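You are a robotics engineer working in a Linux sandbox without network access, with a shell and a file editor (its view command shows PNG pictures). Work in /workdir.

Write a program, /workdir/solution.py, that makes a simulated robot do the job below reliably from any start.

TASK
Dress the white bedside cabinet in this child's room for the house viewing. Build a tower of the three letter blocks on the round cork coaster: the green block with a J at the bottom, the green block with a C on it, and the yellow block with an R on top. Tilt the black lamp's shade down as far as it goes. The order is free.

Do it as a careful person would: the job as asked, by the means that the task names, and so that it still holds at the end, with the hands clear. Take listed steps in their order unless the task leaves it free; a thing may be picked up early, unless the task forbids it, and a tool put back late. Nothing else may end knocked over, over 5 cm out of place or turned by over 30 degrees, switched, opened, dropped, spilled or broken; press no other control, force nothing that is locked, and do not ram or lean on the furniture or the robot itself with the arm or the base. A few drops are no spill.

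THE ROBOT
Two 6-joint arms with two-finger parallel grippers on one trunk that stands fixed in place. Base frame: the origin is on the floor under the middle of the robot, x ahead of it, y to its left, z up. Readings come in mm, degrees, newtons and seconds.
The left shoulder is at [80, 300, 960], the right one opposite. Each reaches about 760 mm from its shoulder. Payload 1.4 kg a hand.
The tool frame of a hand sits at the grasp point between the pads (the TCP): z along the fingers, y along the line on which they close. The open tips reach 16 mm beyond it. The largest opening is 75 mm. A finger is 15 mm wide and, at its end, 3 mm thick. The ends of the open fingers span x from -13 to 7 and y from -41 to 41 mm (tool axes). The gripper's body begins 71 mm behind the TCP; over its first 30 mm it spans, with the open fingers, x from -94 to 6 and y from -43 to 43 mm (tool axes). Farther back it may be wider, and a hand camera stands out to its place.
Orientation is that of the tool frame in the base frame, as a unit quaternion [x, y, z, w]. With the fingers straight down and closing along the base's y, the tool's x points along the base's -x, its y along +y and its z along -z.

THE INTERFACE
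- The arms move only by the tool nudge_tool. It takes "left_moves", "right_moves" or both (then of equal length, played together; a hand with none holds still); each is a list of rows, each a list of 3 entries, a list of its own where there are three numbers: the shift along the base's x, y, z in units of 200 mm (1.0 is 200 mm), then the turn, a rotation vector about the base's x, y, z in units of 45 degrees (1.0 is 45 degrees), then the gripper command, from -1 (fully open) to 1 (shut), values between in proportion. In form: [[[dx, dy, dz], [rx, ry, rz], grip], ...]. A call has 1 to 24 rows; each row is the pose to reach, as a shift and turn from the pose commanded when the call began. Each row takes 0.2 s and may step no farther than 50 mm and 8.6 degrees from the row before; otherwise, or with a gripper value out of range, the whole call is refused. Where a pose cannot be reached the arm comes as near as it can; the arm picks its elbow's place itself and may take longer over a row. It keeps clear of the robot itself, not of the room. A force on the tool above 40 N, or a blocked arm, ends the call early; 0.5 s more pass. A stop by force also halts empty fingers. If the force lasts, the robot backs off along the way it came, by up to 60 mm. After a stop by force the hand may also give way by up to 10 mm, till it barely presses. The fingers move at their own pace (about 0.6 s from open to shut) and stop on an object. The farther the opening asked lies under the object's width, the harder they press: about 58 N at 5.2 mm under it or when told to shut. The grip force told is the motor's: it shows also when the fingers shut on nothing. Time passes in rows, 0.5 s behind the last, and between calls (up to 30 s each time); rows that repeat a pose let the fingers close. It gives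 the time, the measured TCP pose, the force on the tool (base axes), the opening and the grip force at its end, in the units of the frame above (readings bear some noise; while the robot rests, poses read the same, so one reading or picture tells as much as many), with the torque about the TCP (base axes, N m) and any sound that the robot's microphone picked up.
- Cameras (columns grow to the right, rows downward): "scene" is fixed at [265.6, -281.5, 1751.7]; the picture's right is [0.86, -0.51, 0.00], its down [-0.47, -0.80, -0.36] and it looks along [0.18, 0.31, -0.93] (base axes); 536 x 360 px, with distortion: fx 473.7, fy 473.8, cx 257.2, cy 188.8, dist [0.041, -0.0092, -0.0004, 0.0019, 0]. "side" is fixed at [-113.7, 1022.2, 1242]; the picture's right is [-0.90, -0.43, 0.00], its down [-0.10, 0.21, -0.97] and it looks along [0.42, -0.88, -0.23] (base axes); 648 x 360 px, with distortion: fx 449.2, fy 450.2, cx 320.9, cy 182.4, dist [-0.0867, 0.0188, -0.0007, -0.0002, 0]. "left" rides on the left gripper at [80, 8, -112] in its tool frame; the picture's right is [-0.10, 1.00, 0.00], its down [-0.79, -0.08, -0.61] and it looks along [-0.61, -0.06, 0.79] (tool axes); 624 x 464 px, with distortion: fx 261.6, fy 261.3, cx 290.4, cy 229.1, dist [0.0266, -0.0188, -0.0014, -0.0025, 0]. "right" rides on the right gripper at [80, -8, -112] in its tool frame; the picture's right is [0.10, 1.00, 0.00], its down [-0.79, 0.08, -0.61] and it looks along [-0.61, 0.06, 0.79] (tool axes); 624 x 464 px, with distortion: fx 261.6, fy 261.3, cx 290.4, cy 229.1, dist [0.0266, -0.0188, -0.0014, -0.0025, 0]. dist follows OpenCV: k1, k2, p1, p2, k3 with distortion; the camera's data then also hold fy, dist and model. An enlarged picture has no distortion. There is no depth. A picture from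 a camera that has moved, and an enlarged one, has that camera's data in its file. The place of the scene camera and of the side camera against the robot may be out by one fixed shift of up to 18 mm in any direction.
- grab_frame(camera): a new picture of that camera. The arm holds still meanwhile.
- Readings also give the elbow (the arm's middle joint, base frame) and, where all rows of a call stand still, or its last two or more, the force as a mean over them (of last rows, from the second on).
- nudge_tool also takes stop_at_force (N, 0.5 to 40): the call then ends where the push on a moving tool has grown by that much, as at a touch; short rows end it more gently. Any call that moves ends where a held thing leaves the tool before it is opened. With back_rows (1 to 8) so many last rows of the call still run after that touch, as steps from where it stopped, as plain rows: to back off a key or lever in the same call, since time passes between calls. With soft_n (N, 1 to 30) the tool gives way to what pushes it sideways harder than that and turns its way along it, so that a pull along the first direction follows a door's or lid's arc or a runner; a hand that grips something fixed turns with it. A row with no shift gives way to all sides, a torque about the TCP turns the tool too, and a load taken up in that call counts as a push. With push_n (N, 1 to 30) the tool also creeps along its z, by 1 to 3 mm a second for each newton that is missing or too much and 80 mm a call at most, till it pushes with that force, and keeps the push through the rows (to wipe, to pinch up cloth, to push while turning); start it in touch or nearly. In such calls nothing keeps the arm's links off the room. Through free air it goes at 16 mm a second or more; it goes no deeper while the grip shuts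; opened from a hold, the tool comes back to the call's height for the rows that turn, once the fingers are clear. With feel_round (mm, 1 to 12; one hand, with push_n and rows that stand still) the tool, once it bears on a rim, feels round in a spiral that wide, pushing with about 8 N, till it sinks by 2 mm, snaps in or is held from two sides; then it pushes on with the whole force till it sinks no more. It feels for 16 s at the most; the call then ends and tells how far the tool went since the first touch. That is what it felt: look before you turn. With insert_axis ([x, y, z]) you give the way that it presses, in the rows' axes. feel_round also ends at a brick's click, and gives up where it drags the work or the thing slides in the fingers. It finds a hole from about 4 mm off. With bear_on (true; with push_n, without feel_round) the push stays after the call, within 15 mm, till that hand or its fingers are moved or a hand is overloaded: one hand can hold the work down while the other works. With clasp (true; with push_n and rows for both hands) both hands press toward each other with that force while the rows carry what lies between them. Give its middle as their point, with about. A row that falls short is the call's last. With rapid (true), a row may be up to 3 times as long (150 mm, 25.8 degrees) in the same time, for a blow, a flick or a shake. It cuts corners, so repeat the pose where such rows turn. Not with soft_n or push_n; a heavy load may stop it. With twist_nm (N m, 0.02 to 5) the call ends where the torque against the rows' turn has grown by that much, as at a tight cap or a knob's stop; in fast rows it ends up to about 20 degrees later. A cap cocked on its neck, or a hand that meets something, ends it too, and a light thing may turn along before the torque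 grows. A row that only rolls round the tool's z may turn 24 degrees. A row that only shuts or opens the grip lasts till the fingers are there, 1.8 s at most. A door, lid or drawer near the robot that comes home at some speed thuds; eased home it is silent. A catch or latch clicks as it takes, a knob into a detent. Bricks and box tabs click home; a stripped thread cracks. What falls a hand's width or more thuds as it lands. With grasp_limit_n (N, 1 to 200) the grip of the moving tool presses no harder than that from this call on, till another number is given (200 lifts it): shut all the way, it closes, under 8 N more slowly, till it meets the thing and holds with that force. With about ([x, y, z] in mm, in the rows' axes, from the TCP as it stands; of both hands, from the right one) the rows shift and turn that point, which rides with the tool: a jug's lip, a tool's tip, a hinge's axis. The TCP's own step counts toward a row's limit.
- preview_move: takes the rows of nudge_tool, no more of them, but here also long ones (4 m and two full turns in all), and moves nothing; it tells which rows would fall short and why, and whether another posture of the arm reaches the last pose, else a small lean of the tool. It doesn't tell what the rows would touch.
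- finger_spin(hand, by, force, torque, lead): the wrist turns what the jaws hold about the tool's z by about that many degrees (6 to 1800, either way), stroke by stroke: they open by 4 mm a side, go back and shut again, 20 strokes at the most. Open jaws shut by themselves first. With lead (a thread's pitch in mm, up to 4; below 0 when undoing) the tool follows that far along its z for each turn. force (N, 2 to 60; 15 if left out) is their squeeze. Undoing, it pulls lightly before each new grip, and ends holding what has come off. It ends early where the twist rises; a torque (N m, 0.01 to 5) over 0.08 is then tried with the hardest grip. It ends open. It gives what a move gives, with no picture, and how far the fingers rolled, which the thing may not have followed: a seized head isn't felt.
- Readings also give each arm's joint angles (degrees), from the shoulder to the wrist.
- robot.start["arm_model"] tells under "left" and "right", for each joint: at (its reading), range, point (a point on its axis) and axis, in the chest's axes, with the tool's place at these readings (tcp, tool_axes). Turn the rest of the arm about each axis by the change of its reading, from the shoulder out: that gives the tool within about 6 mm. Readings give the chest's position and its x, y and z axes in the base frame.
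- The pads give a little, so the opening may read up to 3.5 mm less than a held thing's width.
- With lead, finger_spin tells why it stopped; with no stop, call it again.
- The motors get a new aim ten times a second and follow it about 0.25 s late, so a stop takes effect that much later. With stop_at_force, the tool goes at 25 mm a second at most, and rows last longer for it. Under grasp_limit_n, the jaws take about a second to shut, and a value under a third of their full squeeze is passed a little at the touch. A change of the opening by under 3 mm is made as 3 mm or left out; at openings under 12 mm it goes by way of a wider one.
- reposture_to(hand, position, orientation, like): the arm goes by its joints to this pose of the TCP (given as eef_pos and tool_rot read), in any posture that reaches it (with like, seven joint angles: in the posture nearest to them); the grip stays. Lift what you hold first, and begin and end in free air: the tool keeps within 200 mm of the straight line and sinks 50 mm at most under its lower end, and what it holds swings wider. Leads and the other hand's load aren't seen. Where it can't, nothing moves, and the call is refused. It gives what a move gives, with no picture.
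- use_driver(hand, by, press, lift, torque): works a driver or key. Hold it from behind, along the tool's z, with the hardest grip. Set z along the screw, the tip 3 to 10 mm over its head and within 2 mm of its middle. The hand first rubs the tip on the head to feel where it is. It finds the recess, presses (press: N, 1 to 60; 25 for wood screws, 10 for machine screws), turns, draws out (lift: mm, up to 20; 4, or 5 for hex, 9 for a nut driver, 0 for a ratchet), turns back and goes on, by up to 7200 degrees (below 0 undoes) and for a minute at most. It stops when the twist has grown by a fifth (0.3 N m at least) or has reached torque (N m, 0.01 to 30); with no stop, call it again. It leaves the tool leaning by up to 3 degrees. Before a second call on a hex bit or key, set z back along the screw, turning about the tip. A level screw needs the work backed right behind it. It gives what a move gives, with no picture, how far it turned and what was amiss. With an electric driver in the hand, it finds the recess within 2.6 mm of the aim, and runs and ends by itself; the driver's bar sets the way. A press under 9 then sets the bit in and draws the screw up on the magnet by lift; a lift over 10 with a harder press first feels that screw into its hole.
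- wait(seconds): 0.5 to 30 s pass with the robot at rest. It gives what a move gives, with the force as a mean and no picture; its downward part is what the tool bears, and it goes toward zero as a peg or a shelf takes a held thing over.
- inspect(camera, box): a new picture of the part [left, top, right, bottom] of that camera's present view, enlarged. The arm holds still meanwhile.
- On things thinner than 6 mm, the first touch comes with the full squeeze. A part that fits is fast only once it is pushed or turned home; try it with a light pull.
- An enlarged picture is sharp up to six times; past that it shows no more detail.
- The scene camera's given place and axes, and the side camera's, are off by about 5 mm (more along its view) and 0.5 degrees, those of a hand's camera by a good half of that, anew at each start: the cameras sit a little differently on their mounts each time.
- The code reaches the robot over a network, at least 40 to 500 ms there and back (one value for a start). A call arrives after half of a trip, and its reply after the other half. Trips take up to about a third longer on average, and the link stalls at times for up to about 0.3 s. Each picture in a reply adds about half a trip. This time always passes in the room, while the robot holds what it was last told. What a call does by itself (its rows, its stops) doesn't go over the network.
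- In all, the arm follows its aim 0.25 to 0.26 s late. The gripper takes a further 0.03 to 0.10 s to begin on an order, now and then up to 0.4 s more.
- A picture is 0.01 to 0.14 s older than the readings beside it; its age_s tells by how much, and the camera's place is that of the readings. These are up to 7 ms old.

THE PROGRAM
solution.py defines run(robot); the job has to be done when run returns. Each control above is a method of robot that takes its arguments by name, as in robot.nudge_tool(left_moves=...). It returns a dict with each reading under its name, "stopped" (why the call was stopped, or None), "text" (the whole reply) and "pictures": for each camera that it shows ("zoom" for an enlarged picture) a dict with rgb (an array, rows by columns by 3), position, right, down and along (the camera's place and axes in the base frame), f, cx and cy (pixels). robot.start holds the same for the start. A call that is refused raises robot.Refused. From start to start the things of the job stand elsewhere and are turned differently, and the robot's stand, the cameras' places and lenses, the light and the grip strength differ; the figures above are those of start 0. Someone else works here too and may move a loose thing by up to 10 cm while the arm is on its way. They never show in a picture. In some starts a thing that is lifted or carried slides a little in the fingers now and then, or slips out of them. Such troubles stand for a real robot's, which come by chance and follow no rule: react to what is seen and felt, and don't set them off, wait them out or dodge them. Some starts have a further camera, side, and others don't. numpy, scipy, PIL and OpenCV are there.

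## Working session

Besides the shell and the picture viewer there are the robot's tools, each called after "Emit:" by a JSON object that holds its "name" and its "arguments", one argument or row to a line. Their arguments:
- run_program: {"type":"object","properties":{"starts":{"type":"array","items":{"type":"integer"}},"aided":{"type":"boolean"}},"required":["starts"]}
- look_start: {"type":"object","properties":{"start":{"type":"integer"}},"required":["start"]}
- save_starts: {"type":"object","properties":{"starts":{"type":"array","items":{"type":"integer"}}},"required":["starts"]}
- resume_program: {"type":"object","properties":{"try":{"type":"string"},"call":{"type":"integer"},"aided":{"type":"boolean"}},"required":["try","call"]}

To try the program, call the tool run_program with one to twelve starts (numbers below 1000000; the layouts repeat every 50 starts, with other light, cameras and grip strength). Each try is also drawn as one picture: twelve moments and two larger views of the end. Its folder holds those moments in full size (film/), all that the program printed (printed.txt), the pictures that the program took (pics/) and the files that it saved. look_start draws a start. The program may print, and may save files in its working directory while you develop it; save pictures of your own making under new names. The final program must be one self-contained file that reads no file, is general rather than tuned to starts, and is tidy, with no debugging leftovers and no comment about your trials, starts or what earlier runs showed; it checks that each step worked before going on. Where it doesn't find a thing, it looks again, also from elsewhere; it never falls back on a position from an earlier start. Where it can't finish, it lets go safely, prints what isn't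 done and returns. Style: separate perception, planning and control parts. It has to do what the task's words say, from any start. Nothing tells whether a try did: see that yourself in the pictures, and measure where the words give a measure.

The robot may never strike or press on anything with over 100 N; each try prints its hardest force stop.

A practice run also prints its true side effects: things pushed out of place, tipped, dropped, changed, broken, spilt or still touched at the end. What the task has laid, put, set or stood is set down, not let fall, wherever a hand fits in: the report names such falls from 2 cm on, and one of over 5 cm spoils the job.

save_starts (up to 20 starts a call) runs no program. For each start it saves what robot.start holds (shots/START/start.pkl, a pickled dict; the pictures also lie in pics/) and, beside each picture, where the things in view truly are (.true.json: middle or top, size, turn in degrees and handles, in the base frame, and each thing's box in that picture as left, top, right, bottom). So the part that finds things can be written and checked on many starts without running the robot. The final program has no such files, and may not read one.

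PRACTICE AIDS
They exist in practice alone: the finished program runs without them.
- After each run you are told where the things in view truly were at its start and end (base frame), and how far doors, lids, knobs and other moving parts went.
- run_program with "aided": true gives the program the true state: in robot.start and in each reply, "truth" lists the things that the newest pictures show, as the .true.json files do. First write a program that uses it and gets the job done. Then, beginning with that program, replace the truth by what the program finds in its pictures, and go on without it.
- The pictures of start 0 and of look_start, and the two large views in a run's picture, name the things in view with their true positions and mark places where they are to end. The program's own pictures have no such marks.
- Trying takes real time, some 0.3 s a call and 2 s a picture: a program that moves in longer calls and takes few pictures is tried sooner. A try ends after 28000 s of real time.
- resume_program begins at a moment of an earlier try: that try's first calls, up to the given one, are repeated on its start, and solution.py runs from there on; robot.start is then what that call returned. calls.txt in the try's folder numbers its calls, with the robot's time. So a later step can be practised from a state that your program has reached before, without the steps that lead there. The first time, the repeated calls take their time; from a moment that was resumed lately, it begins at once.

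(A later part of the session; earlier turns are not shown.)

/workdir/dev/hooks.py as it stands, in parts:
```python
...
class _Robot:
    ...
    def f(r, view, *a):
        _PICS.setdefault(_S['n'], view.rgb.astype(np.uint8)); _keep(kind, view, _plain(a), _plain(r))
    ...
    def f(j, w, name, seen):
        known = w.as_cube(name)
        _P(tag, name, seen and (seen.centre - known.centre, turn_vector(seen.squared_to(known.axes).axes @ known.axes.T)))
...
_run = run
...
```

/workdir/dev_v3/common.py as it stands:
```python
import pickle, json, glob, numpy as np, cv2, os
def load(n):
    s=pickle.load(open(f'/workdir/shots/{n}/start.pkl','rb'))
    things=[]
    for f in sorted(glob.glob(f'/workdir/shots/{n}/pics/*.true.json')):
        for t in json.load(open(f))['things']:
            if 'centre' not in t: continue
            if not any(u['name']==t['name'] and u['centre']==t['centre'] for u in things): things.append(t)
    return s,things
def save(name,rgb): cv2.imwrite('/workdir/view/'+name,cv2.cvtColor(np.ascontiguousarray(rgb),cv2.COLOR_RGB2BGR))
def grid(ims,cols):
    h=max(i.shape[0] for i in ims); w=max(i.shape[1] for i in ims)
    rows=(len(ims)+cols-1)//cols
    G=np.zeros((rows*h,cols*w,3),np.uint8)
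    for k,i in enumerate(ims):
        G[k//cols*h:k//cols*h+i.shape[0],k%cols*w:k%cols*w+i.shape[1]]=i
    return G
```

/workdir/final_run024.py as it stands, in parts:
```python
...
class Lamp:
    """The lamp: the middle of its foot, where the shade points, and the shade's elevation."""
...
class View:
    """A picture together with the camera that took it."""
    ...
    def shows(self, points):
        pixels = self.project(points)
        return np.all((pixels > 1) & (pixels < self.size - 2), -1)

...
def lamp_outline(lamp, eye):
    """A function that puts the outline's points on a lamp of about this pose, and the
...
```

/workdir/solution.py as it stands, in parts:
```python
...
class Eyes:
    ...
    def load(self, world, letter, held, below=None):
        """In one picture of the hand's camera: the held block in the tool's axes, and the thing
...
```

View /workdir/runs/025_start200609/film.png

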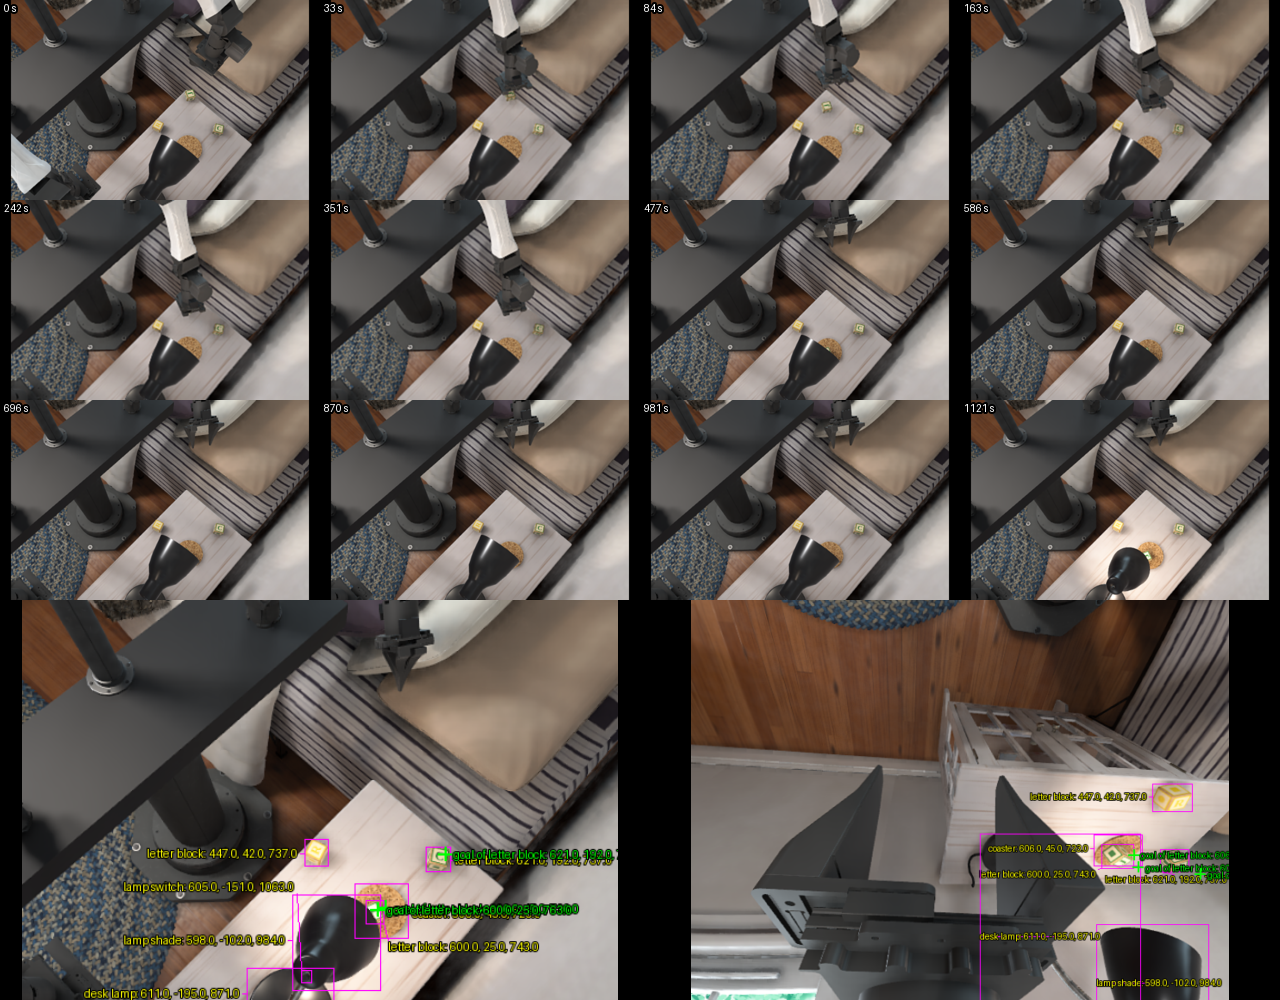

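```bash
cd /workdir/runs/025_start200609; head -130 calls.txt | awk '{printf "%s|", $0} END {print ""}'; ls pics | grep png | head -70 | tr '\n' ' '; cd /workdir; sed -n 800,838p solution.py; cat dev/replay.py; cat dev/hooks.py
```

```text
1 2.6 s nudge_tool|2 7.5 s nudge_tool|3 7.6 s grab_frame|4 7.9 s inspect|5 8.2 s inspect|6 8.7 s inspect|7 9.2 s inspect|8 10.5 s inspect|9 10.8 s inspect|10 11.3 s inspect|11 11.6 s grab_frame|12 14.9 s nudge_tool|13 15.1 s grab_frame|14 16.0 s inspect|15 16.3 s inspect|16 16.7 s inspect|17 17.0 s grab_frame|18 18.1 s grab_frame|19 19.1 s inspect|20 21.8 s nudge_tool|21 21.9 s grab_frame|22 22.2 s inspect|23 22.4 s inspect|24 22.9 s inspect|25 23.3 s inspect|26 24.6 s inspect|27 24.9 s inspect|28 25.4 s inspect|29 27.3 s nudge_tool|30 30.4 s nudge_tool|31 30.6 s inspect|32 33.1 s nudge_tool|33 34.4 s nudge_tool|34 35.6 s nudge_tool|35 35.9 s inspect|36 38.2 s nudge_tool|37 39.5 s nudge_tool|38 39.7 s inspect|39 41.5 s nudge_tool|40 43.1 s nudge_tool|41 44.6 s nudge_tool|42 44.8 s inspect|43 48.6 s nudge_tool|44 49.8 s nudge_tool|45 51.1 s nudge_tool|46 52.5 s nudge_tool|47 52.6 s inspect|48 53.2 s inspect|49 54.8 s nudge_tool|50 58.5 s nudge_tool|51 60.0 s nudge_tool|52 61.3 s nudge_tool|53 62.6 s nudge_tool|54 65.0 s nudge_tool|55 66.9 s nudge_tool|56 68.3 s nudge_tool|57 69.8 s nudge_tool|58 72.5 s nudge_tool|59 73.9 s nudge_tool|60 76.8 s nudge_tool|61 76.9 s grab_frame|62 77.2 s inspect|63 77.5 s inspect|64 77.9 s inspect|65 78.3 s inspect|66 78.7 s inspect|67 79.0 s inspect|68 79.5 s inspect|69 81.3 s nudge_tool|70 84.2 s nudge_tool|71 85.5 s nudge_tool|72 85.6 s inspect|73 86.2 s inspect|74 86.5 s inspect|75 86.9 s inspect|76 89.9 s nudge_tool|77 90.1 s grab_frame|78 90.3 s inspect|79 90.6 s inspect|80 91.0 s inspect|81 91.3 s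 inspect|82 91.7 s inspect|83 92.1 s inspect|84 92.4 s inspect|85 93.0 s inspect|86 94.7 s nudge_tool|87 98.2 s nudge_tool|88 98.3 s inspect|89 100.9 s nudge_tool|90 102.2 s nudge_tool|91 102.4 s inspect|92 104.7 s nudge_tool|93 104.9 s inspect|94 106.7 s nudge_tool|95 108.4 s nudge_tool|96 109.8 s nudge_tool|97 110.0 s inspect|98 113.2 s nudge_tool|99 114.4 s nudge_tool|100 115.7 s nudge_tool|101 117.0 s nudge_tool|102 117.2 s inspect|103 117.7 s inspect|104 119.3 s nudge_tool|105 122.3 s nudge_tool|106 123.8 s nudge_tool|107 125.1 s nudge_tool|108 127.6 s nudge_tool|109 129.2 s nudge_tool|110 130.7 s nudge_tool|111 133.4 s nudge_tool|112 134.7 s nudge_tool|113 138.2 s nudge_tool|114 138.3 s grab_frame|115 138.7 s inspect|116 138.9 s inspect|117 139.3 s inspect|118 139.6 s inspect|119 140.1 s inspect|120 140.4 s inspect|121 140.8 s inspect|122 142.6 s nudge_tool|123 146.1 s nudge_tool|124 147.4 s nudge_tool|125 147.5 s inspect|126 150.0 s nudge_tool|127 151.2 s nudge_tool|128 152.5 s nudge_tool|129 153.8 s nudge_tool|130 154.0 s inspect|
000_left.png 000_right.png 000_scene.png 000_side.png 004_scene.png 005_zoom.png 006_zoom.png 007_zoom.png 008_zoom.png 009_zoom.png 010_zoom.png 011_zoom.png 012_left.png 015_scene.png 016_zoom.png 017_zoom.png 018_zoom.png 019_left.png 020_side.png 021_zoom.png 024_scene.png 025_zoom.png 026_zoom.png 027_zoom.png 028_zoom.png 029_zoom.png 030_zoom.png 031_zoom.png 035_zoom.png 040_zoom.png 044_zoom.png 049_zoom.png 055_zoom.png 056_zoom.png 072_scene.png 073_zoom.png 074_zoom.png 075_zoom.png 076_zoom.png 077_zoom.png 078_zoom.png 079_zoom.png 084_zoom.png 085_zoom.png 086_zoom.png 087_zoom.png 090_scene.png 091_zoom.png 092_zoom.png 093_zoom.png 094_zoom.png 095_zoom.png 096_zoom.png 097_zoom.png 098_zoom.png 102_zoom.png 105_zoom.png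 108_zoom.png 112_zoom.png 118_zoom.png 119_zoom.png 133_scene.png 134_zoom.png 135_zoom.png 136_zoom.png 137_zoom.png 138_zoom.png 139_zoom.png 140_zoom.png 145_zoom.png                    for cube in any_yaw(view.at_height(pixel, top + (level + 0.6) * BLOCK))]
        for colour in ("green", "yellow"):
            cube = find_cube(zoom, colour, guesses, 28, self.sway(camera), known)
            if cube is not None and all(other.distance(cube.centre) > 8 for other in known):
                return read_letter(zoom, cube) if colour == "green" else "R", cube
        return None, None

    def lamp(self, camera, guess, shade_only=False):
        """The lamp near a guess, or None."""
        outline = lamp_outline(guess, self.lens(camera).position)[0](guess)
        lamp, share = fit_lamp(self.zoom(camera, outline, 25), guess, shade_only)
        return lamp if share > 0.5 else None

    def block(self, camera, world, letter, radius):
        """A known block as a camera shows it now, within a radius of its place; or None."""
        known = world.blocks[letter]
        zoom = self.zoom(camera, known.corners(), radius)
        guesses = [known.turned(UP * yaw) for yaw in (0.0, -5.0, 5.0)]
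        others = world.without(letter).blocks.values()
        seen = find_cube(zoom, COLOUR[letter], guesses, radius, self.sway(camera), others)
        if seen is None or (letter != "R" and read_letter(zoom, seen) not in (letter, None)):
            return None
        return seen.squared_to(known.axes)

    def load(self, world, letter, held, below=None):
        """In one picture of the hand's camera: the held block in the tool's axes, and the thing
        below it (a letter or "coaster") as a cube. Each is None if it is not seen."""
        points = held.placed_at(*self.hand.place).corners()
        if below is not None:
            points = np.vstack([points, world.extent(below)])
        zoom = self.zoom(self.hand.side, points, 14)
        cube, pinch = held.placed_at(*self.hand.place), self.hand.place[1][:, 1]
        guesses = [cube] + [cube.turned(axis * angle) for axis in (pinch, -pinch, UP, -UP)
                            for angle in (10.0, 20.0, 30.0, 42.0)]
        seen = find_cube(zoom, COLOUR[letter], guesses, 14, 5.0, [])
        if seen is None:
            return None, None
        support = None if below is None else self.support(zoom, world, below, [seen])
        return seen.squared_to(cube.axes).relative_to(*self.hand.place), support
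"""replay.py RUNDIR DEVRUN: feeds a try's recorded pictures, in order, to the program."""
import sys, glob, json, pickle, numpy as np, cv2, built as B, mock
np.set_printoptions(precision=1, suppress=True)
d = '/workdir/runs/' + sys.argv[1] + '/pics/'
def pic(f):
    p = json.load(open(f)); p['rgb'] = cv2.imread(f[:-4] + 'png')[..., ::-1]; return p
files = sorted(f for f in glob.glob(d + '*.json') if 'true' not in f)
start = pickle.load(open(f'/workdir/runs/{sys.argv[2]}/moves.pkl', 'rb'))[1]
start['pictures'] = {f.split('_')[-1][:-5]: pic(f) for f in files if f.split('/')[-1].startswith('000')}
mock.load = lambda n: (start, None)
class Replay(mock.Mock):
    q = [f for f in files if not f.split('/')[-1].startswith('000')]
    def nxt(s):
        p = pic(s.q.pop(0))
        if p['position'][2] < 1400:
            m = s.mount['left']; A = np.array([p['right'], p['down'], p['along']]).T @ np.array(m[1:])
            s.st['left_tool_rot'] = mock.R.from_matrix(A).as_quat(); s.st['left_eef_pos'] = np.array(p['position']) - A @ m[0]
        return p
    def grab_frame(s, camera): return dict(pictures={camera: s.nxt()})
    def inspect(s, camera, box): return dict(pictures={'zoom': s.nxt()})
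m = Replay(0); m.width = 33.0
old = B.pressing_aim
def aim(arm, w):
    r = old(arm, w); print('AIM', r, arm.offsets, arm.shift, w.lamp, w.outline[:, 0].max(), 'left', len(m.q)); pickle.dump((arm, w), open('/tmp/aim.pkl', 'wb')); raise SystemExit
B.pressing_aim = aim
oc = B.Job.calibrate
def cal(j, w, name, seen):
    miss = seen.centre - w.as_cube(name).centre; oc(j, w, name, seen); print(name, miss, j.arm.offsets, j.arm.shift)
B.Job.calibrate = cal
B.run(m)


# ---------------- dev hooks ----------------
import sys as _sys, pickle as _pickle, time as _time, traceback as _tb
np.set_printoptions(precision=1, suppress=True, linewidth=200)
_MOVES = []
_ti = Hand.take_in
def _take(h, reply): _ti(h, reply); h.force = np.array(reply[f"{h.side}_contact_force"], float)
Hand.take_in = _take
_S = dict(n=0, pic=0, t=0.0, truth=None)
class _Robot:
    def __init__(self, r): self._r = r; self.start = r.start; self.Refused = r.Refused
    def __getattr__(self, name):
        f = getattr(self._r, name)
        def call(**k):
            rep = f(**k); _S['n'] += 1; _S['t'] = rep.get('t', _S['t'])
            if name == 'nudge_tool' and 'left_moves' in k: _MOVES.append((k, {a: b for a, b in rep.items() if a.startswith('left') or a == 'stopped'}))
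            if rep.get('truth'): _S['truth'] = rep['truth']
            if name in ('inspect', 'grab_frame'):
                _S['pic'] += 1; p = list(rep['pictures'].values())[0]
            if rep.get('stopped'): print('   !! stopped', name, rep['stopped'], '|', rep['text'][:300].replace('\n', ' '))
            return rep
        return call
def _fmt(x):
    if isinstance(x, Cube): return f'Cube({x.centre} yaw {x.yaw:.1f} lean {x.lean:.1f})'
    if isinstance(x, Lamp): return f'Lamp({x.foot} az {x.azimuth:.1f} el {x.elevation:.1f})'
    if isinstance(x, (tuple, list)): return '(' + ', '.join(_fmt(y) for y in x) + ')'
    if isinstance(x, dict): return '{' + ', '.join(f'{k}: {_fmt(y)}' for k, y in x.items()) + '}'
    if isinstance(x, float): return f'{x:.2f}'
    return str(x)
def _P(*a): print(f"[{_S['n']:3d} {_S['t']:5.0f}s]", *[_fmt(x) for x in a], flush=True)
def _after(owner, name, f):
    g = globals(); old = g[name] if owner is None else getattr(owner, name)
    def new(*a, **k):
        r = old(*a, **k); f(r, *a, **k); return r
    if owner is None: g[name] = new
    else: setattr(owner, name, new)
def _before(owner, name, f):
    old = getattr(owner, name)
    def new(*a, **k):
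        f(*a, **k); return old(*a, **k)
    setattr(owner, name, new)
_FITS = []
def _keep(kind, view, args, r):
    v = object.__new__(View); v.__dict__.update(view.__dict__); d = dict(v.__dict__); d['rgb'] = None
    _FITS.append((kind, _S['n'], d, args, r))
_PICS = {}
def _plain(x):
    if isinstance(x, Cube): return ('Cube', x.centre, x.axes)
    if isinstance(x, Lamp): return ('Lamp', x.foot, x.azimuth, x.elevation)
    if isinstance(x, (str, float, int, np.ndarray, type(None))): return x
    return [_plain(y) for y in x]
def _rec(kind):
    def f(r, view, *a):
        _PICS.setdefault(_S['n'], view.rgb.astype(np.uint8)); _keep(kind, view, _plain(a), _plain(r))
    return f
for _k in ('find_cube', 'find_coaster', 'fit_lamp'): _after(None, _k, _rec(_k))
_Q = []
_after(None, 'refine_cube', lambda r, *a: _Q.append(r))
def _cube(r, v, col, *a):
    _P('     cube', col, r, 'q', sorted([round(float(q), 2) for c, q in _Q])[::-1]); _Q.clear()
_after(None, 'find_cube', _cube)
_after(None, 'fit_coaster', lambda r, *a: _P('     coaster', r[0], 'q', float(r[1])))
_after(None, 'read_letter', lambda r, *a: _P('     letter', r))
_after(Eyes, 'lamp', lambda r, e, *a, **k: _P('     lamp', r, 'F', e.hand.force, [(t['now']) for t in _S['truth'] or [] if t['name'] == 'lamp shade']))
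_after(Eyes, 'search', lambda r, e, cam, w, b: _P('  search', cam, 'top', w.top, 'co', w.coaster, w.blocks, w.lamp))
_after(Eyes, 'measure_tower', lambda r, e, w, h: _P('  tower', r, [w.blocks[k].centre - w.seat(k) for k in TOWER[:h]], [w.blocks[k].yaw for k in TOWER[:h]]))
_after(Eyes, 'load', lambda r, e, w, l, held, below=None: _P('   held', r[0] and (r[0].centre, turn_vector(r[0].axes @ held.axes.T)), 'open', e.hand.opening,
       'rel', r[1] and r[0].placed_at(*e.hand.place).centre - r[1].centre, 'F', e.hand.force))
def _miss(tag):
    def f(j, w, name, seen):
        known = w.as_cube(name)
        _P(tag, name, seen and (seen.centre - known.centre, turn_vector(seen.squared_to(known.axes).axes @ known.axes.T)))
    return f
_before(Job, 'calibrate', _miss('    calib')); _before(Job, 'in_place', _miss('   miss'))
_after(Job, 'calibrate', lambda r, j, *a: _P('    cal=', j.arm.offsets, j.arm.shift, 'pose', j.hand.pose))
_after(Hand, 'move', lambda r, h, goal, *a, **k: _P('    move', goal, 'err', h.pose - goal, 'F', h.force))
_after(Hand, 'set_opening', lambda r, h, o: _P('    open', o, h.opening))
_after(None, 'next_transfer', lambda r, *a: _P('TRANSFER', r))
for _k in ('survey', 'stack', 'set_aside', 'tilt_shade', 'let_go'): _before(Job, _k, lambda *a, _k=_k: _P(_k.upper()))
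_run = run
def run(robot):
    out = _sys.stdout; _sys.stdout = open('out.txt', 'w'); t0 = _time.process_time()
    try: _run(_Robot(robot))
    except Exception: print(_tb.format_exc())
    _P('END pics', _S['pic'], 'cpu', _time.process_time() - t0)
    _sys.stdout.close(); _sys.stdout = out
    _pickle.dump((_MOVES, {a: b for a, b in robot.start.items() if a != 'pictures'}), open('moves.pkl', 'wb'))
    _pickle.dump((_FITS, _PICS), open('fits.pkl', 'wb'))
    print(''.join(l for l in open('out.txt') if not l.startswith(('[', '   !!')))[-700:])
```

```bash
cd /workdir/dev; cat build.sh; cat mock.py; ls; ls ../runs/023_start246
```

```text
#!/bin/bash
# build.sh final | dev
cd /workdir/dev
cat p1_head.py p2a_view.py p2b_find.py p2c_eyes.py p3_plan.py p3b_choose.py p4_control.py p5_job.py > /workdir/dev/built.py
if [ "$1" = final ]; then cp built.py ../solution.py; else cat built.py hooks.py > ../solution.py; fi
python -m py_compile ../solution.py && wc -l ../solution.py
import sys, time, numpy as np, cv2, built as B
from common import load
from scipy.spatial.transform import Rotation as R
np.set_printoptions(precision=1, suppress=True)
class Mock:
    class Refused(Exception): pass
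    def __init__(s, n, blank=()):
        s.start, s.truth = load(n); s.blank = blank; s.calls = 0; s.width = 0.0; s.on_move = None
        s.st = {k: v for k, v in s.start.items() if k.startswith(('left_', 'right_'))}
        s.mount = {}
        for side in ('left', 'right'):
            p = s.start['pictures'][side]; A = R.from_quat(s.st[side + '_tool_rot']).as_matrix()
            s.mount[side] = [(np.array(p['position']) - s.st[side + '_eef_pos']) @ A] + [np.array(p[k]) @ A for k in ('right', 'down', 'along')]
    def pic(s, cam):
        p = dict(s.start['pictures'][cam])
        if cam in s.mount:
            A = R.from_quat(s.st[cam + '_tool_rot']).as_matrix(); m = s.mount[cam]
            p.update(position=s.st[cam + '_eef_pos'] + A @ m[0], right=A @ m[1], down=A @ m[2], along=A @ m[3])
        if cam in s.blank: p['rgb'] = np.full_like(p['rgb'], 128)
        return p
    def grab_frame(s, camera): s.calls += 1; return dict(pictures={camera: s.pic(camera)})
    def inspect(s, camera, box):
        s.calls += 1; p = s.pic(camera); h, w = p['rgb'].shape[:2]; l, t, r, b = box
        assert 0 <= l < r <= w and 0 <= t < b <= h, box
        k = min(w / (r - l), h / (b - t)); K = np.array([[p['f'], 0, p['cx']], [0, p.get('fy', p['f']), p['cy']], [0, 0, 1]])
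        N = np.array([[p['f'] * k, 0, (p['cx'] - l) * k], [0, p['f'] * k, (p['cy'] - t) * k], [0, 0, 1]])
        mx, my = cv2.initUndistortRectifyMap(K, np.array(p['dist'], float), None, N, (int((r - l) * k), int((b - t) * k)), cv2.CV_32FC1)
        z = {a: p[a] for a in ('position', 'right', 'down', 'along')}
        z.update(rgb=cv2.remap(p['rgb'], mx, my, cv2.INTER_CUBIC), f=N[0, 0], cx=N[0, 2], cy=N[1, 2])
        return dict(pictures=dict(zoom=z))
    def nudge_tool(s, **k):
        s.calls += 1
        for side in ('left', 'right'):
            rows = k.get(side + '_moves')
            if rows:
                assert 1 <= len(rows) <= 24
                P = np.array([[0, 0, 0]] + [r[0] for r in rows]) * 200; Q = R.from_rotvec(np.array([[0, 0, 0]] + [r[1] for r in rows]) * 45, degrees=True)
                if np.linalg.norm(np.diff(P, axis=0), axis=1).max() > 50 or np.degrees((Q[1:] * Q[:-1].inv()).magnitude()).max() > 8.6: raise s.Refused('too long a step')
                s.st[side + '_eef_pos'] = np.array(s.st[side + '_eef_pos']) + P[-1]
                s.st[side + '_tool_rot'] = (Q[-1] * R.from_quat(s.st[side + '_tool_rot'])).as_quat()
                s.st[side + '_opening'] = max((1 - rows[-1][2]) * 37.5, s.width)
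        return dict(s.st, stopped=s.on_move() if s.on_move else None)
if __name__ == '__main__':
    for blank in (('scene', 'left', 'side'), ('left',), ('scene', 'left')):
        m = Mock(3, blank); t = time.time(); B.MOST_STEPS = 3
        print('--- blank', blank); B.run(m); print(m.calls, 'calls', round(time.time() - t), 's')
    # side camera search
    ok = 0
    for n in range(0, 50, 3):
        m = Mock(n)
        if 'side' not in m.start['pictures']: continue
        j = B.Job(m); w = B.World(); j.eyes.search('side', w, B.World())
        T = [np.array(t['centre']) for t in m.truth if t['name'] == 'letter block']
        print(n, 'missing', w.missing(), {k: round(min(np.linalg.norm(c.centre - t) for t in T)) for k, c in w.blocks.items()})
__pycache__
aimstat.py
build.sh
built.py
calstat.py
cat.sh
common.py
endseq.py
f1.py
hooks.py
lampall.py
lampseq.py
lampstat.py
letters.py
mini.py
mj.py
mock.py
p1_head.py
p2a_view.py
p2b_find.py
p2c_eyes.py
p3_plan.py
p3b_choose.py
p4_control.py
p5_job.py
replay.py
s1.py
s10.py
s11.py
s12.py
s13.py
s14.py
s15.py
s2.py
s3.py
s4.py
s5.py
s6.py
s7.py
s8.py
s9.py
show.py
slide.py
solution_dev_keep.py
sum.py
t1.py
t10.py
t11.py
t2.py
t3.py
t4.py
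t5.py
t6.py
t7.py
t8.py
t9.py
tidy1.py
tidy2.py
tidy3.py
towers.py
unused.py
calls.txt
film
film.png
fits.pkl
moves.pkl
out.txt
pics
printed.txt
solution.py
```

```bash
cd /workdir/runs/025_start200609/pics; python - <<'EOF'
import cv2,numpy as np
names=['004_scene','005_zoom','006_zoom','007_zoom','008_zoom','009_zoom','010_zoom','011_zoom','012_left','020_side','025_zoom','031_zoom','035_zoom','049_zoom','055_zoom','056_zoom']
t=[]
for n in names:
    im=cv2.imread(n+'.png'); k=min(360/im.shape[1],270/im.shape[0]); im=cv2.resize(im,None,fx=k,fy=k,interpolation=cv2.INTER_AREA)
    c=np.zeros((270,360,3),np.uint8); c[:im.shape[0],:im.shape[1]]=im; cv2.putText(c,n,(4,16),0,0.55,(0,0,255),2); t.append(c)
cv2.imwrite('/workdir/view/f200609.png',np.vstack([np.hstack(t[i:i+4]) for i in range(0,16,4)]))
EOF
```

```text
(no output)
```

View /workdir/view/f200609.png

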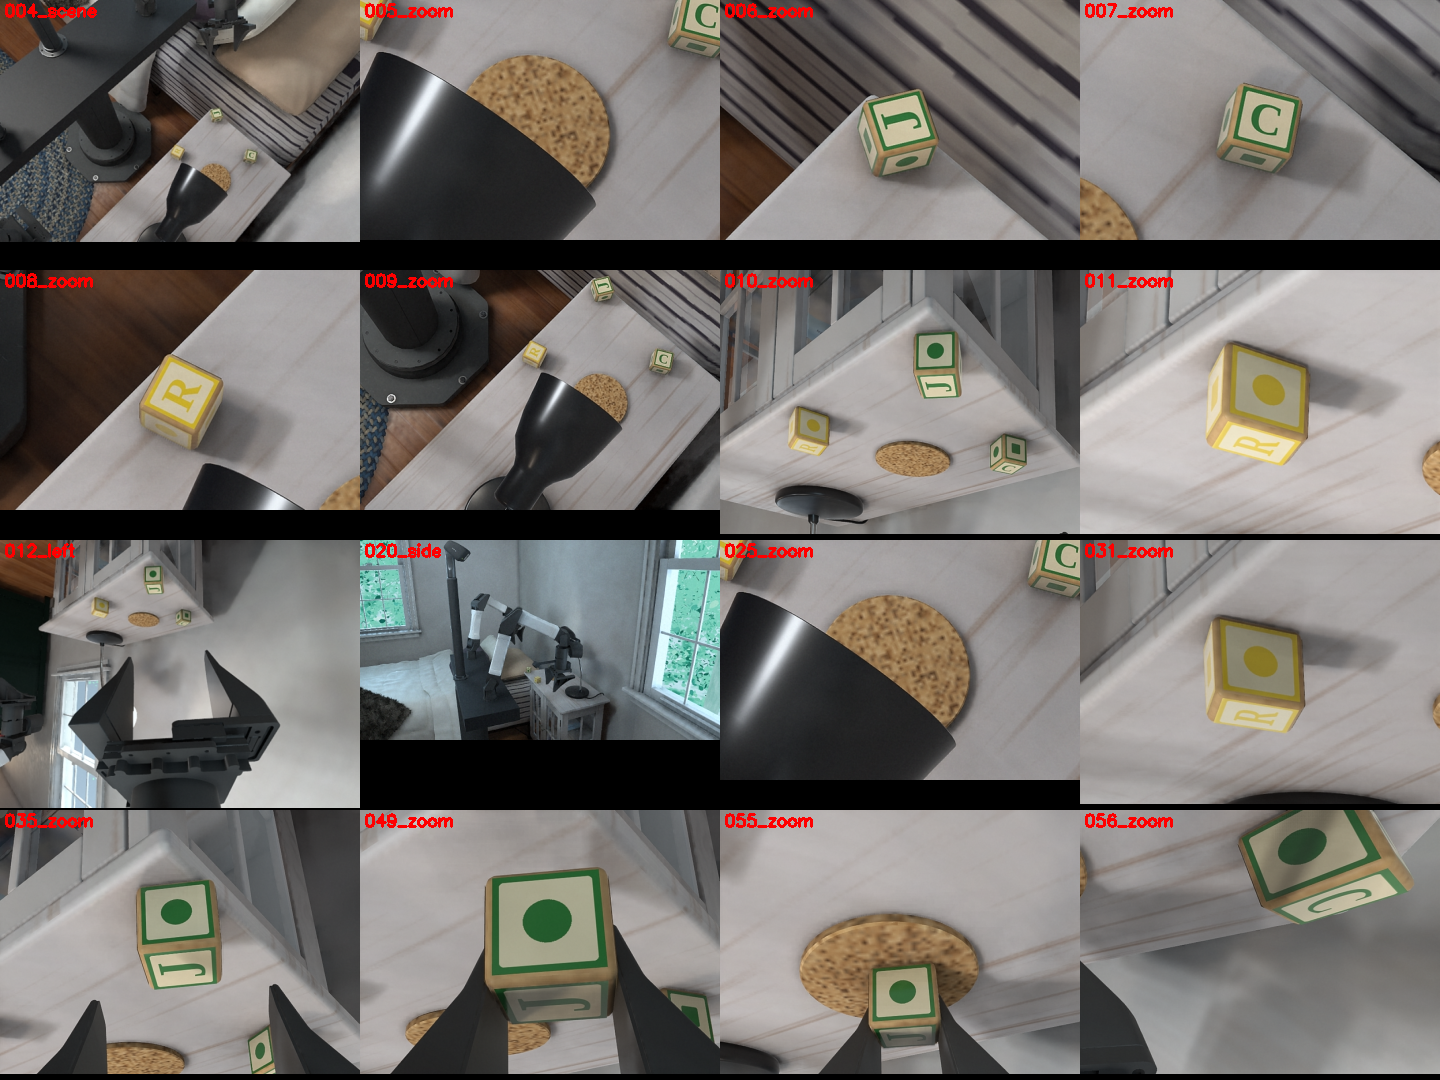

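```bash
cd /workdir/dev; cat > replay2.py <<'EOF'
"""replay2.py RUNDIR NPICS [module]: feeds a try's recorded pictures, in order, to the program, with the dev log."""
import sys, glob, json, pickle, numpy as np, cv2, mock, os
d = '/workdir/runs/' + sys.argv[1] + '/pics/'
def pic(f):
    p = json.load(open(f)); p['rgb'] = cv2.imread(f[:-4] + 'png')[..., ::-1]; return p
files = sorted((f for f in glob.glob(d + '*.json') if 'true' not in f), key=lambda f: int(f.split('/')[-1].split('_')[0]))
n = int(sys.argv[1].split('start')[-1])
start = pickle.load(open(f'/workdir/shots/{n if os.path.exists(f"/workdir/shots/{n}") else n % 50}/start.pkl', 'rb'))
start['pictures'] = {f.split('_')[-1][:-5]: pic(f) for f in files if f.split('/')[-1].startswith('000')}
mock.load = lambda n: (start, None)
class Replay(mock.Mock):
    q = [f for f in files if not f.split('/')[-1].startswith('000')][:int(sys.argv[2])]
    def nxt(s):
        if not s.q: raise SystemExit
        print('        pic', s.q[0].split('/')[-1])
        p = pic(s.q.pop(0))
        if p['position'][2] < 1150:
            m = s.mount['left']; A = np.array([p['right'], p['down'], p['along']]).T @ np.array(m[1:])
            s.st['left_tool_rot'] = mock.R.from_matrix(A).as_quat(); s.st['left_eef_pos'] = np.array(p['position']) - A @ m[0]
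        return p
    def grab_frame(s, camera): return dict(pictures={camera: s.nxt()})
    def inspect(s, camera, box): return dict(pictures={'zoom': s.nxt()})
src = open(sys.argv[3] if len(sys.argv) > 3 else d + '../solution.py').read() + open('hooks.py').read()
import types; M = types.ModuleType('M'); sys.modules['M'] = M; exec(compile(src, 'x', 'exec'), M.__dict__)
m = Replay(0); m.width = 33.0
M._run(M._Robot(m))
EOF
python replay2.py 025_start200609 60 2>&1 | grep -v " move \| open " | cut -c1-260 | head -170
```

```text
[  1     0s] SURVEY
        pic 004_scene.json
        pic 005_zoom.json
[  4     0s]      coaster [577.7  42.8 751. ] q 0.56
        pic 006_zoom.json
[  5     0s]      cube green Cube([443.7 200.8 763.2] yaw -31.6 lean 0.7) q (0.87, 0.87, 0.87, 0.87, 0.23)
[  5     0s]      letter J
        pic 007_zoom.json
[  6     0s]      cube green Cube([610.7 171.1 758. ] yaw 28.3 lean 0.1) q (0.89, 0.89, 0.88, 0.88, 0.88)
[  6     0s]      letter C
        pic 008_zoom.json
[  7     0s]      cube green None q (0.00, 0.00, 0.00, 0.00, 0.00)
[  7     0s]      cube yellow Cube([440.2  23.5 762.7] yaw 16.5 lean 0.3) q (0.87, 0.87, 0.87, 0.30, 0.30)
        pic 009_zoom.json
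[  8     0s]      lamp None F [-1.  -0.2 -0.1] ()
[  8     0s]   search scene top 745.38 co [577.7  42.7 751.4] {R: Cube([440.1  23.6 762.4] yaw 16.5 lean 0.0), C: Cube([610.8 169.7 762.4] yaw 28.3 lean 0.0), J: Cube([443.6 201.1 762.4] yaw -31.6 lean 0.0)} None
        pic 010_zoom.json
[  9     0s]      cube green Cube([463.3 222.5 751.5] yaw -34.4 lean 4.5) q (0.99, 0.99, 0.99, 0.64, 0.45)
[  9     0s]      letter J
[  9     0s]     calib J ([ 19.7  21.4 -10.8], [ 1.4 -4.3 -2.8])
[  9     0s]     cal= [ 0.1  0.   0.   2.8  1.5 -2.7] [ -0.  -21.1  22.3] pose [348.9 300.6 945.4 -31.4  46.7]
        pic 011_zoom.json
[ 10     0s]      cube yellow Cube([439.7  22.8 762.5] yaw 16.4 lean 0.1) q (0.91, 0.46)
[ 10     0s]    miss R ([-0.4 -0.7  0.1], [-0.1  0.1 -0.1])
        pic 012_left.json
[ 11     0s]   search left top 745.38 co [577.7  42.7 751.4] {R: Cube([440.1  23.6 762.4] yaw 16.5 lean 0.0), C: Cube([610.8 169.7 762.4] yaw 28.3 lean 0.0), J: Cube([443.6 201.1 762.4] yaw -31.6 lean 0.0)} None
        pic 015_scene.json
        pic 016_zoom.json
[ 14     0s]      lamp None F [-1.  -0.2 -0.1] ()
[ 14     0s]   search scene top 745.38 co [577.7  42.7 751.4] {R: Cube([440.1  23.6 762.4] yaw 16.5 lean 0.0), C: Cube([610.8 169.7 762.4] yaw 28.3 lean 0.0), J: Cube([443.6 201.1 762.4] yaw -31.6 lean 0.0)} None
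        pic 017_zoom.json
[ 15     0s]      cube green Cube([443.  199.  763.2] yaw -31.5 lean 0.4) q (0.84, 0.39)
[ 15     0s]      letter J
[ 15     0s]     calib J ([-0.5 -2.1  0.8], [-0.4 -0.   0.1])
[ 15     0s]     cal= [-0.1  0.   0.   2.6  1.8 -2.8] [  0.2 -19.9  22.4] pose [399.1 331.9 950.6 -59.7  45.1]
        pic 018_zoom.json
[ 16     0s]      cube green Cube([610.6 169.  763. ] yaw 28.1 lean 0.2) q (0.92, 0.33)
[ 16     0s]    miss C ([-0.1 -0.6  0.6], [-0.2 -0.1 -0.2])
        pic 019_left.json
[ 17     0s]   search left top 745.38 co [577.7  42.7 751.4] {R: Cube([440.1  23.6 762.4] yaw 16.5 lean 0.0), C: Cube([610.8 169.7 762.4] yaw 28.3 lean 0.0), J: Cube([443.6 201.1 762.4] yaw -31.6 lean 0.0)} None
        pic 020_side.json
        pic 021_zoom.json
[ 19     0s]      lamp None F [-1.  -0.2 -0.1] ()
[ 19     0s]   search side top 745.38 co [577.7  42.7 751.4] {R: Cube([440.1  23.6 762.4] yaw 16.5 lean 0.0), C: Cube([610.8 169.7 762.4] yaw 28.3 lean 0.0), J: Cube([443.6 201.1 762.4] yaw -31.6 lean 0.0)} None
Looking again: not found: lamp.
[ 19     0s] SURVEY
        pic 024_scene.json
        pic 025_zoom.json
[ 22     0s]      coaster [577.7  42.8 751. ] q 0.56
        pic 026_zoom.json
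[ 23     0s]      cube green Cube([443.7 200.8 763.2] yaw -31.6 lean 0.7) q (0.88, 0.88, 0.88, 0.88, 0.25)
[ 23     0s]      letter J
        pic 027_zoom.json
[ 24     0s]      cube green Cube([610.7 170.8 758.7] yaw 28.4 lean 0.2) q (0.89, 0.89, 0.89, 0.89, 0.89)
[ 24     0s]      letter C
        pic 028_zoom.json
[ 25     0s]      cube green None q (0.00, 0.00, 0.00, 0.00, 0.00)
[ 25     0s]      cube yellow Cube([440.1  23.5 762.6] yaw 16.5 lean 0.4) q (0.88, 0.88, 0.88, 0.33, 0.32)
        pic 029_zoom.json
[ 26     0s]      lamp Lamp([ 599.8 -208.1  720. ] az 97.6 el 1.4) F [-1.  -0.2 -0.1] ()
[ 26     0s]   search scene top 720.00 co [576.4  48.8 726. ] {R: Cube([441.6  21.8 771. ] yaw 16.5 lean 0.0), C: Cube([610.9 166.8 771. ] yaw 28.4 lean 0.0), J: Cube([445.  198.2 771. ] yaw -31.6 lean 0.0)} Lamp([ 599.8 -208.1  720. ] az 97.6 el 1.4)
        pic 030_zoom.json
[ 27     0s]      cube green Cube([444.2 201.7 762.5] yaw -31.8 lean 0.3) q (0.92, 0.46, 0.39)
[ 27     0s]      letter J
[ 27     0s]     calib J ([-0.8  3.5 -8.5], [ 0.2 -0.2 -0.2])
[ 27     0s]     cal= [-0.5  0.2  0.2  1.9  2.  -3.7] [ -0.7 -21.2  31.4] pose [363.2 317.5 940.5 -34.5  50.3]
        pic 031_zoom.json
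[ 28     0s]      cube yellow Cube([441.1  19.7 770.8] yaw 16.5 lean 0.1) q (0.95, 0.25)
[ 28     0s]    miss R ([-0.6 -2.1 -0.2], [-0.1  0.1 -0. ])
[ 28     0s]   tower True () ()
[ 28     0s] TRANSFER Transfer(letter='J', grasp=array([441.1, 200.6, 779. , -31.6,  30. ]), opening=60.0, yaw=np.float64(-25.0), place=None)
        pic 035_zoom.json
[ 31     0s]      cube green Cube([445.2 197.5 766.3] yaw -31.4 lean 0.3) q (1.00, 1.00, 0.66, 0.48, 0.41)
[ 31     0s]      letter J
[ 31     0s]    miss J ([ 0.3 -0.7 -4.7], [-0.2 -0.1  0.1])
[ 31     0s]     calib J ([ 0.3 -0.7 -4.7], [-0.2 -0.1  0.1])
[ 31     0s]     cal= [-0.9 -0.3  1.2  1.3  2.6 -3.7] [  2.6 -21.2  37.1] pose [415.7 218.1 833.9 -31.8  30.1]
        pic 040_zoom.json
[ 33     0s]      cube green Cube([444.9 198.4 771. ] yaw -31.4 lean 0.3) q (1.00, 1.00, 1.00, 0.63, 0.31)
[ 33     0s]      letter J
[ 33     0s]    miss J ([-0.1  0.1  0. ], [ 0.2 -0.2  0.2])
[ 33     0s]     calib J ([-0.1  0.1  0. ], [ 0.2 -0.2  0.2])
[ 33     0s]     cal= [-0.9 -0.4  1.3  1.3  2.7 -3.6] [  3.4 -21.5  37.1] pose [429.7 209.  803.8 -31.2  29.9]
        pic 044_zoom.json
[ 35     0s]      cube green Cube([444.5 197.4 771. ] yaw -31.6 lean 0.3) q (0.99, 0.99, 0.66, 0.54, 0.47)
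[ 35     0s]      letter J
[ 35     0s]    miss J ([-0.4 -0.8  0. ], [ 0.3 -0.2  0. ])
[ 35     0s]     calib J ([-0.4 -0.8  0. ], [ 0.3 -0.2  0. ])
[ 35     0s]     cal= [-0.8 -0.5  1.4  1.4  2.6 -3.6] [  4.4 -21.3  36.8] pose [442.2 202.5 781.1 -31.2  30.1]
        pic 049_zoom.json
[ 38     0s]      cube green Cube([446.3 199.2 796.2] yaw -31.2 lean 0.3) q (0.99, 0.99, 0.99, 0.99, 0.59)
[ 38     0s] STACK
        pic 055_zoom.json
[ 40     0s]      cube green Cube([581.7  45.2 775.7] yaw -24.8 lean 1.3) q (0.91, 0.91, 0.91, 0.91, 0.59)
[ 40     0s]      coaster [583.2  35.6 758.5] q 0.79
[ 40     0s]    miss coaster ([  6.8 -13.2  32.5], [0. 0. 0.])
[ 40     0s]     calib coaster ([  6.8 -13.2  32.5], [0. 0. 0.])
[ 40     0s]     cal= [ 1.   3.8  2.1 -2.2  0.6 -1.7] [ -0.5 -23.   43.3] pose [572.7  60.9 753.8 -25.7  30.2]
        pic 056_zoom.json
[ 41     0s]      cube green None q (0.29, 0.29, 0.29, 0.00, 0.00)
[ 41     0s]    miss C None
Looking again: coaster is not where it was.
[ 42     0s] SET_ASIDE
[ 44     0s] LET_GO
[ 46     0s] SURVEY
        pic 072_scene.json
        pic 073_zoom.json
[ 49     0s]      coaster [578.5  41.9 750. ] q 0.54
        pic 074_zoom.json
[ 50     0s]      cube yellow Cube([440.1  23.6 762.1] yaw 16.5 lean 0.3) q (0.87, 0.30, 0.30)
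        pic 075_zoom.json
[ 51     0s]      cube green Cube([610.7 170.8 758.4] yaw 28.3 lean 0.2) q (0.89, 0.38, 0.31)
[ 51     0s]      letter C
        pic 076_zoom.json
[ 52     0s]      cube green Cube([446.5 200.  763. ] yaw -31.6 lean 0.7) q (0.87, 0.38, 0.25)
[ 52     0s]      letter J
        pic 077_zoom.json
[ 53     0s]      lamp Lamp([ 599.9 -207.8  720. ] az 97.6 el 1.6) F [-1.  -0.2 -0.1] ()
[ 53     0s]   search scene top 720.00 co [577.2  47.6 726. ] {J: Cube([447.7 197.4 771. ] yaw -31.6 lean 0.0), C: Cube([611.  166.7 771. ] yaw 28.3 lean 0.0), R: Cube([441.7  21.8 771. ] yaw 16.5 lean 0.0)} Lamp([ 599.9 -207.8  720. ] az 97.6 el 1.6)
        pic 078_zoom.json
[ 54     0s]      cube green Cube([448.2 198.9 771. ] yaw -31.3 lean 0.5) q (0.92, 0.46)
[ 54     0s]      letter J
[ 54     0s]     calib J ([0.5 1.6 0. ], [0.5 0.1 0.3])
[ 54     0s]     cal= [-0.6 -0.1  1.1  1.5  2.1 -3.4] [  2.8 -22.   35.2] pose [359.5 320.6 930.5 -34.2  50.4]
        pic 079_zoom.json
[ 55     0s]      cube yellow Cube([441.2  20.1 770.6] yaw 16.6 lean 0.3) q (0.88, 0.32)
[ 55     0s]    miss R ([-0.5 -1.7 -0.4], [0.1 0.3 0.1])
[ 55     0s]   tower True () ()
[ 55     0s] TRANSFER Transfer(letter='J', grasp=array([443.9, 199.7, 779. , -31.6,  30. ]), opening=60.0, yaw=np.float64(-25.0), place=None)
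        pic 084_zoom.json
[ 58     0s]      cube green Cube([467.2 150.5 768.1] yaw -31.4 lean 0.1) q (0.99, 0.99, 0.99, 0.46, 0.29)
[ 58     0s]      letter J
[ 58     0s]    miss J ([ 19.4 -46.9  -2.9], [ 0.  -0.   0.2])
[ 58     0s]     calib J ([ 19.4 -46.9  -2.9], [ 0.  -0.   0.2])
[ 58     0s]     cal= [ 2.3 -1.8  9.9 -3.2  0.2 -0.6] [24.1  7.  59.6] pose [403.9 262.3 833.  -31.9  28.5]
        pic 085_zoom.json
[ 59     0s]      cube yellow None q (0.46, 0.37)
[ 59     0s]    miss R None
        pic 086_zoom.json
[ 60     0s]      cube green None q (0.15, 0.00)
[ 60     0s]    miss C None
        pic 087_zoom.json
[ 61     0s]      coaster [580.3  65.3 745.2] q 0.56
[ 61     0s]    miss coaster ([ 3.1 17.6 19.2], [0. 0. 0.])
Looking again: J is not where it was.
[ 61     0s] SURVEY
        pic 090_scene.json
        pic 091_zoom.json
[ 64     0s]      coaster [578.6  41.7 750.7] q 0.54
        pic 092_zoom.json
[ 65     0s]      cube yellow Cube([440.1  23.5 762.3] yaw 16.5 lean 0.3) q (0.87, 0.33, 0.31)
        pic 093_zoom.json
[ 66     0s]      cube green Cube([610.7 171.  758. ] yaw 28.3 lean 0.1) q (0.88, 0.31)
[ 66     0s]      letter C
        pic 094_zoom.json
[ 67     0s]      cube green None q (0.00, 0.00, 0.00, 0.00, 0.00)
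        pic 095_zoom.json
[ 68     0s]      cube green Cube([466.5 154.5 761.5] yaw -31.4 lean 0.5) q (0.83, 0.83, 0.83, 0.83, 0.22)
[ 68     0s]      letter J
        pic 096_zoom.json
[ 69     0s]      lamp Lamp([ 599.7 -207.9  720. ] az 97.5 el 1.6) F [-1.  -0.2 -0.1] ()
[ 69     0s]   search scene top 720.00 co [577.2  47.6 726. ] {J: Cube([467.9 151.6 771. ] yaw -31.4 lean 0.0), C: Cube([611.  166.7 771. ] yaw 28.3 lean 0.0), R: Cube([441.7  21.8 771. ] yaw 16.5 lean 0.0)} Lamp([ 599.7 -207.9  720. ] az 97.5 el 1.6)
        pic 097_zoom.json
[ 70     0s]      cube green Cube([468.1 151.2 770.6] yaw -31.4 lean 0.1) q (0.95, 0.48, 0.48, 0.36)
[ 70     0s]      letter J
[ 70     0s]     calib J ([ 0.2 -0.4 -0.4], [ 0.1  0.  -0. ])
[ 70     0s]     cal= [-0.6 -0.1  1.   1.6  2.1 -3.5] [  2.1 -21.5  34.9] pose [360.4 322.5 927.  -33.6  49. ]
        pic 098_zoom.json
[ 71     0s]      cube yellow Cube([441.2  20.6 770.8] yaw 16.7 lean 0.3) q (0.88, 0.32)
[ 71     0s]    miss R ([-0.5 -1.2 -0.2], [0.2 0.3 0.2])
```

Emit:
{"name": "save_starts", "arguments": {
  "starts": [200609]
}}

```text
shots/200609: start.pkl, pics/000_scene.true.json, pics/000_right.true.json, pics/000_left.true.json, pics/000_side.true.json
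```

```bash
cd /workdir/dev; cat common.py; cat lampall.py; cat > vis.py <<'EOF'
import glob,json,numpy as np,built as B,cv2,os
rows={}
for f in glob.glob('/workdir/shots/*/pics/000_scene.json')+glob.glob('/workdir/runs/*/pics/000_scene.json'):
    n=int(f.split('/')[-3].split('start')[-1])
    if n in rows: continue
    p=json.load(open(f)); p['rgb']=cv2.imread(f[:-4]+'png'); v=B.View(p)
    T=json.load(open(f'/workdir/shots/{n%50}/pics/000_scene.true.json'))['things']
    c=[t for t in T if t['name']=='desk lamp']
    if not c: print('no lamp in',n); continue
    out=[]
    for el in (5,-58):
        L=B.Lamp(np.array([*c[0]['centre'][:2],720.]),98,el)
        pts=B.lamp_outline(L,v.position)[0](L); s=v.shows(pts)
        out+=[s[:-36].mean(),s[-36:].mean()]
    rows[n]=(out[1],out[0],out[2],v.position,v.size,round(v.focal[0]))
print(len(rows))
for n,r in sorted(rows.items(),key=lambda kv:kv[1][0]+kv[1][1]+kv[1][2])[:16]: print(n,np.round(r[:3],2),*r[3:])
EOF
python vis.py
```

```text
import pickle, json, glob, numpy as np, cv2, os
def load(n):
    s=pickle.load(open(f'/workdir/shots/{n}/start.pkl','rb'))
    things=[]
    for f in sorted(glob.glob(f'/workdir/shots/{n}/pics/*.true.json')):
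        for t in json.load(open(f))['things']:
            if 'centre' not in t: continue
            if not any(u['name']==t['name'] and u['centre']==t['centre'] for u in things): things.append(t)
    return s,things
def save(name,rgb): cv2.imwrite('/workdir/view/'+name,cv2.cvtColor(np.ascontiguousarray(rgb),cv2.COLOR_RGB2BGR))
def grid(ims,cols):
    h=max(i.shape[0] for i in ims); w=max(i.shape[1] for i in ims)
    rows=(len(ims)+cols-1)//cols
    G=np.zeros((rows*h,cols*w,3),np.uint8)
    for k,i in enumerate(ims):
        G[k//cols*h:k//cols*h+i.shape[0],k%cols*w:k%cols*w+i.shape[1]]=i
    return G
import sys, glob, json, pickle, re, numpy as np, cv2, built as B
from common import load
from multiprocessing import Pool
def do(f):
    n=int(re.search(r'(?:start|shots/)(\d+)',f).group(1)); true=np.array([t['centre'] for t in load(n%50)[1] if t['name']=='desk lamp'][0])
    p=json.load(open(f)); p['rgb']=cv2.imread(f[:-4]+'png')[...,::-1]; V=B.View(p)
    R=[B.fit_lamp(V,l) for l in B.search_lamp(V,735.)]
    ok=lambda l: B.level_distance(l.foot,true)<50 and abs(B.wrap(l.azimuth-98))<10
    return f,max([(q,l.elevation) for l,q in R if ok(l)]+[(0,0)]),max([q for l,q in R if not ok(l)]+[0])
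files=sorted(glob.glob('/workdir/runs/0[12]*/pics/*_scene.json')+glob.glob('/workdir/shots/*/pics/*_scene.json'))
files=[f for f in files if 'shots' in f or '/000_' not in f]
with Pool(2) as p: out=p.map(do,files,4)
for low in (False,True):
    A=np.array([(g[0],w) for f,g,w in out if (g[1]<-30)==low]); print('down' if low else 'up',len(A),'right',np.percentile(A[:,0],[0,5,50]).round(2),'wrong',np.percentile(A[:,1],[50,95,100]).round(2))
for f,g,w in out:
    if g[0]<0.5 or w>g[0]-0.1: print(f[9:],np.round(g,2),round(w,2))
103
200609 [0.42 0.93 1.  ] [ 633.8 -199.3 1759.3] [536 360] 497
48 [0.58 1.   1.  ] [ 601.5 -154.2 1781.4] [536 360] 497
25 [0.58 1.   1.  ] [ 593.2 -189.  1766.1] [536 360] 497
180404 [0.61 1.   1.  ] [ 503.3 -210.9 1778.3] [536 360] 497
220814 [0.64 1.   1.  ] [ 418.8 -201.4 1781.5] [536 360] 497
4 [0.67 1.   1.  ] [ 488.8 -201.2 1782.4] [536 360] 497
24 [0.72 1.   1.  ] [ 445.5 -232.5 1799.6] [536 360] 497
31 [0.72 1.   1.  ] [ 444.1 -203.5 1799.6] [536 360] 497
34533 [0.72 1.   1.  ] [ 491.6 -193.8 1807.3] [536 360] 497
36 [0.75 1.   1.  ] [ 585.6 -170.2 1784.9] [536 360] 497
49 [0.83 1.   1.  ] [ 481.9 -163.6 1810. ] [536 360] 497
3 [1. 1. 1.] [  96.  -115.6 1788.5] [536 360] 458
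39 [1. 1. 1.] [ 252.  -136.6 1770.8] [536 360] 470
23 [1. 1. 1.] [ 276.7 -227.4 1776.5] [536 360] 497
33 [1. 1. 1.] [ 307.6 -166.4 1806. ] [536 360] 467
8 [1. 1. 1.] [ 316.7 -139.2 1771.1] [536 360] 497
```

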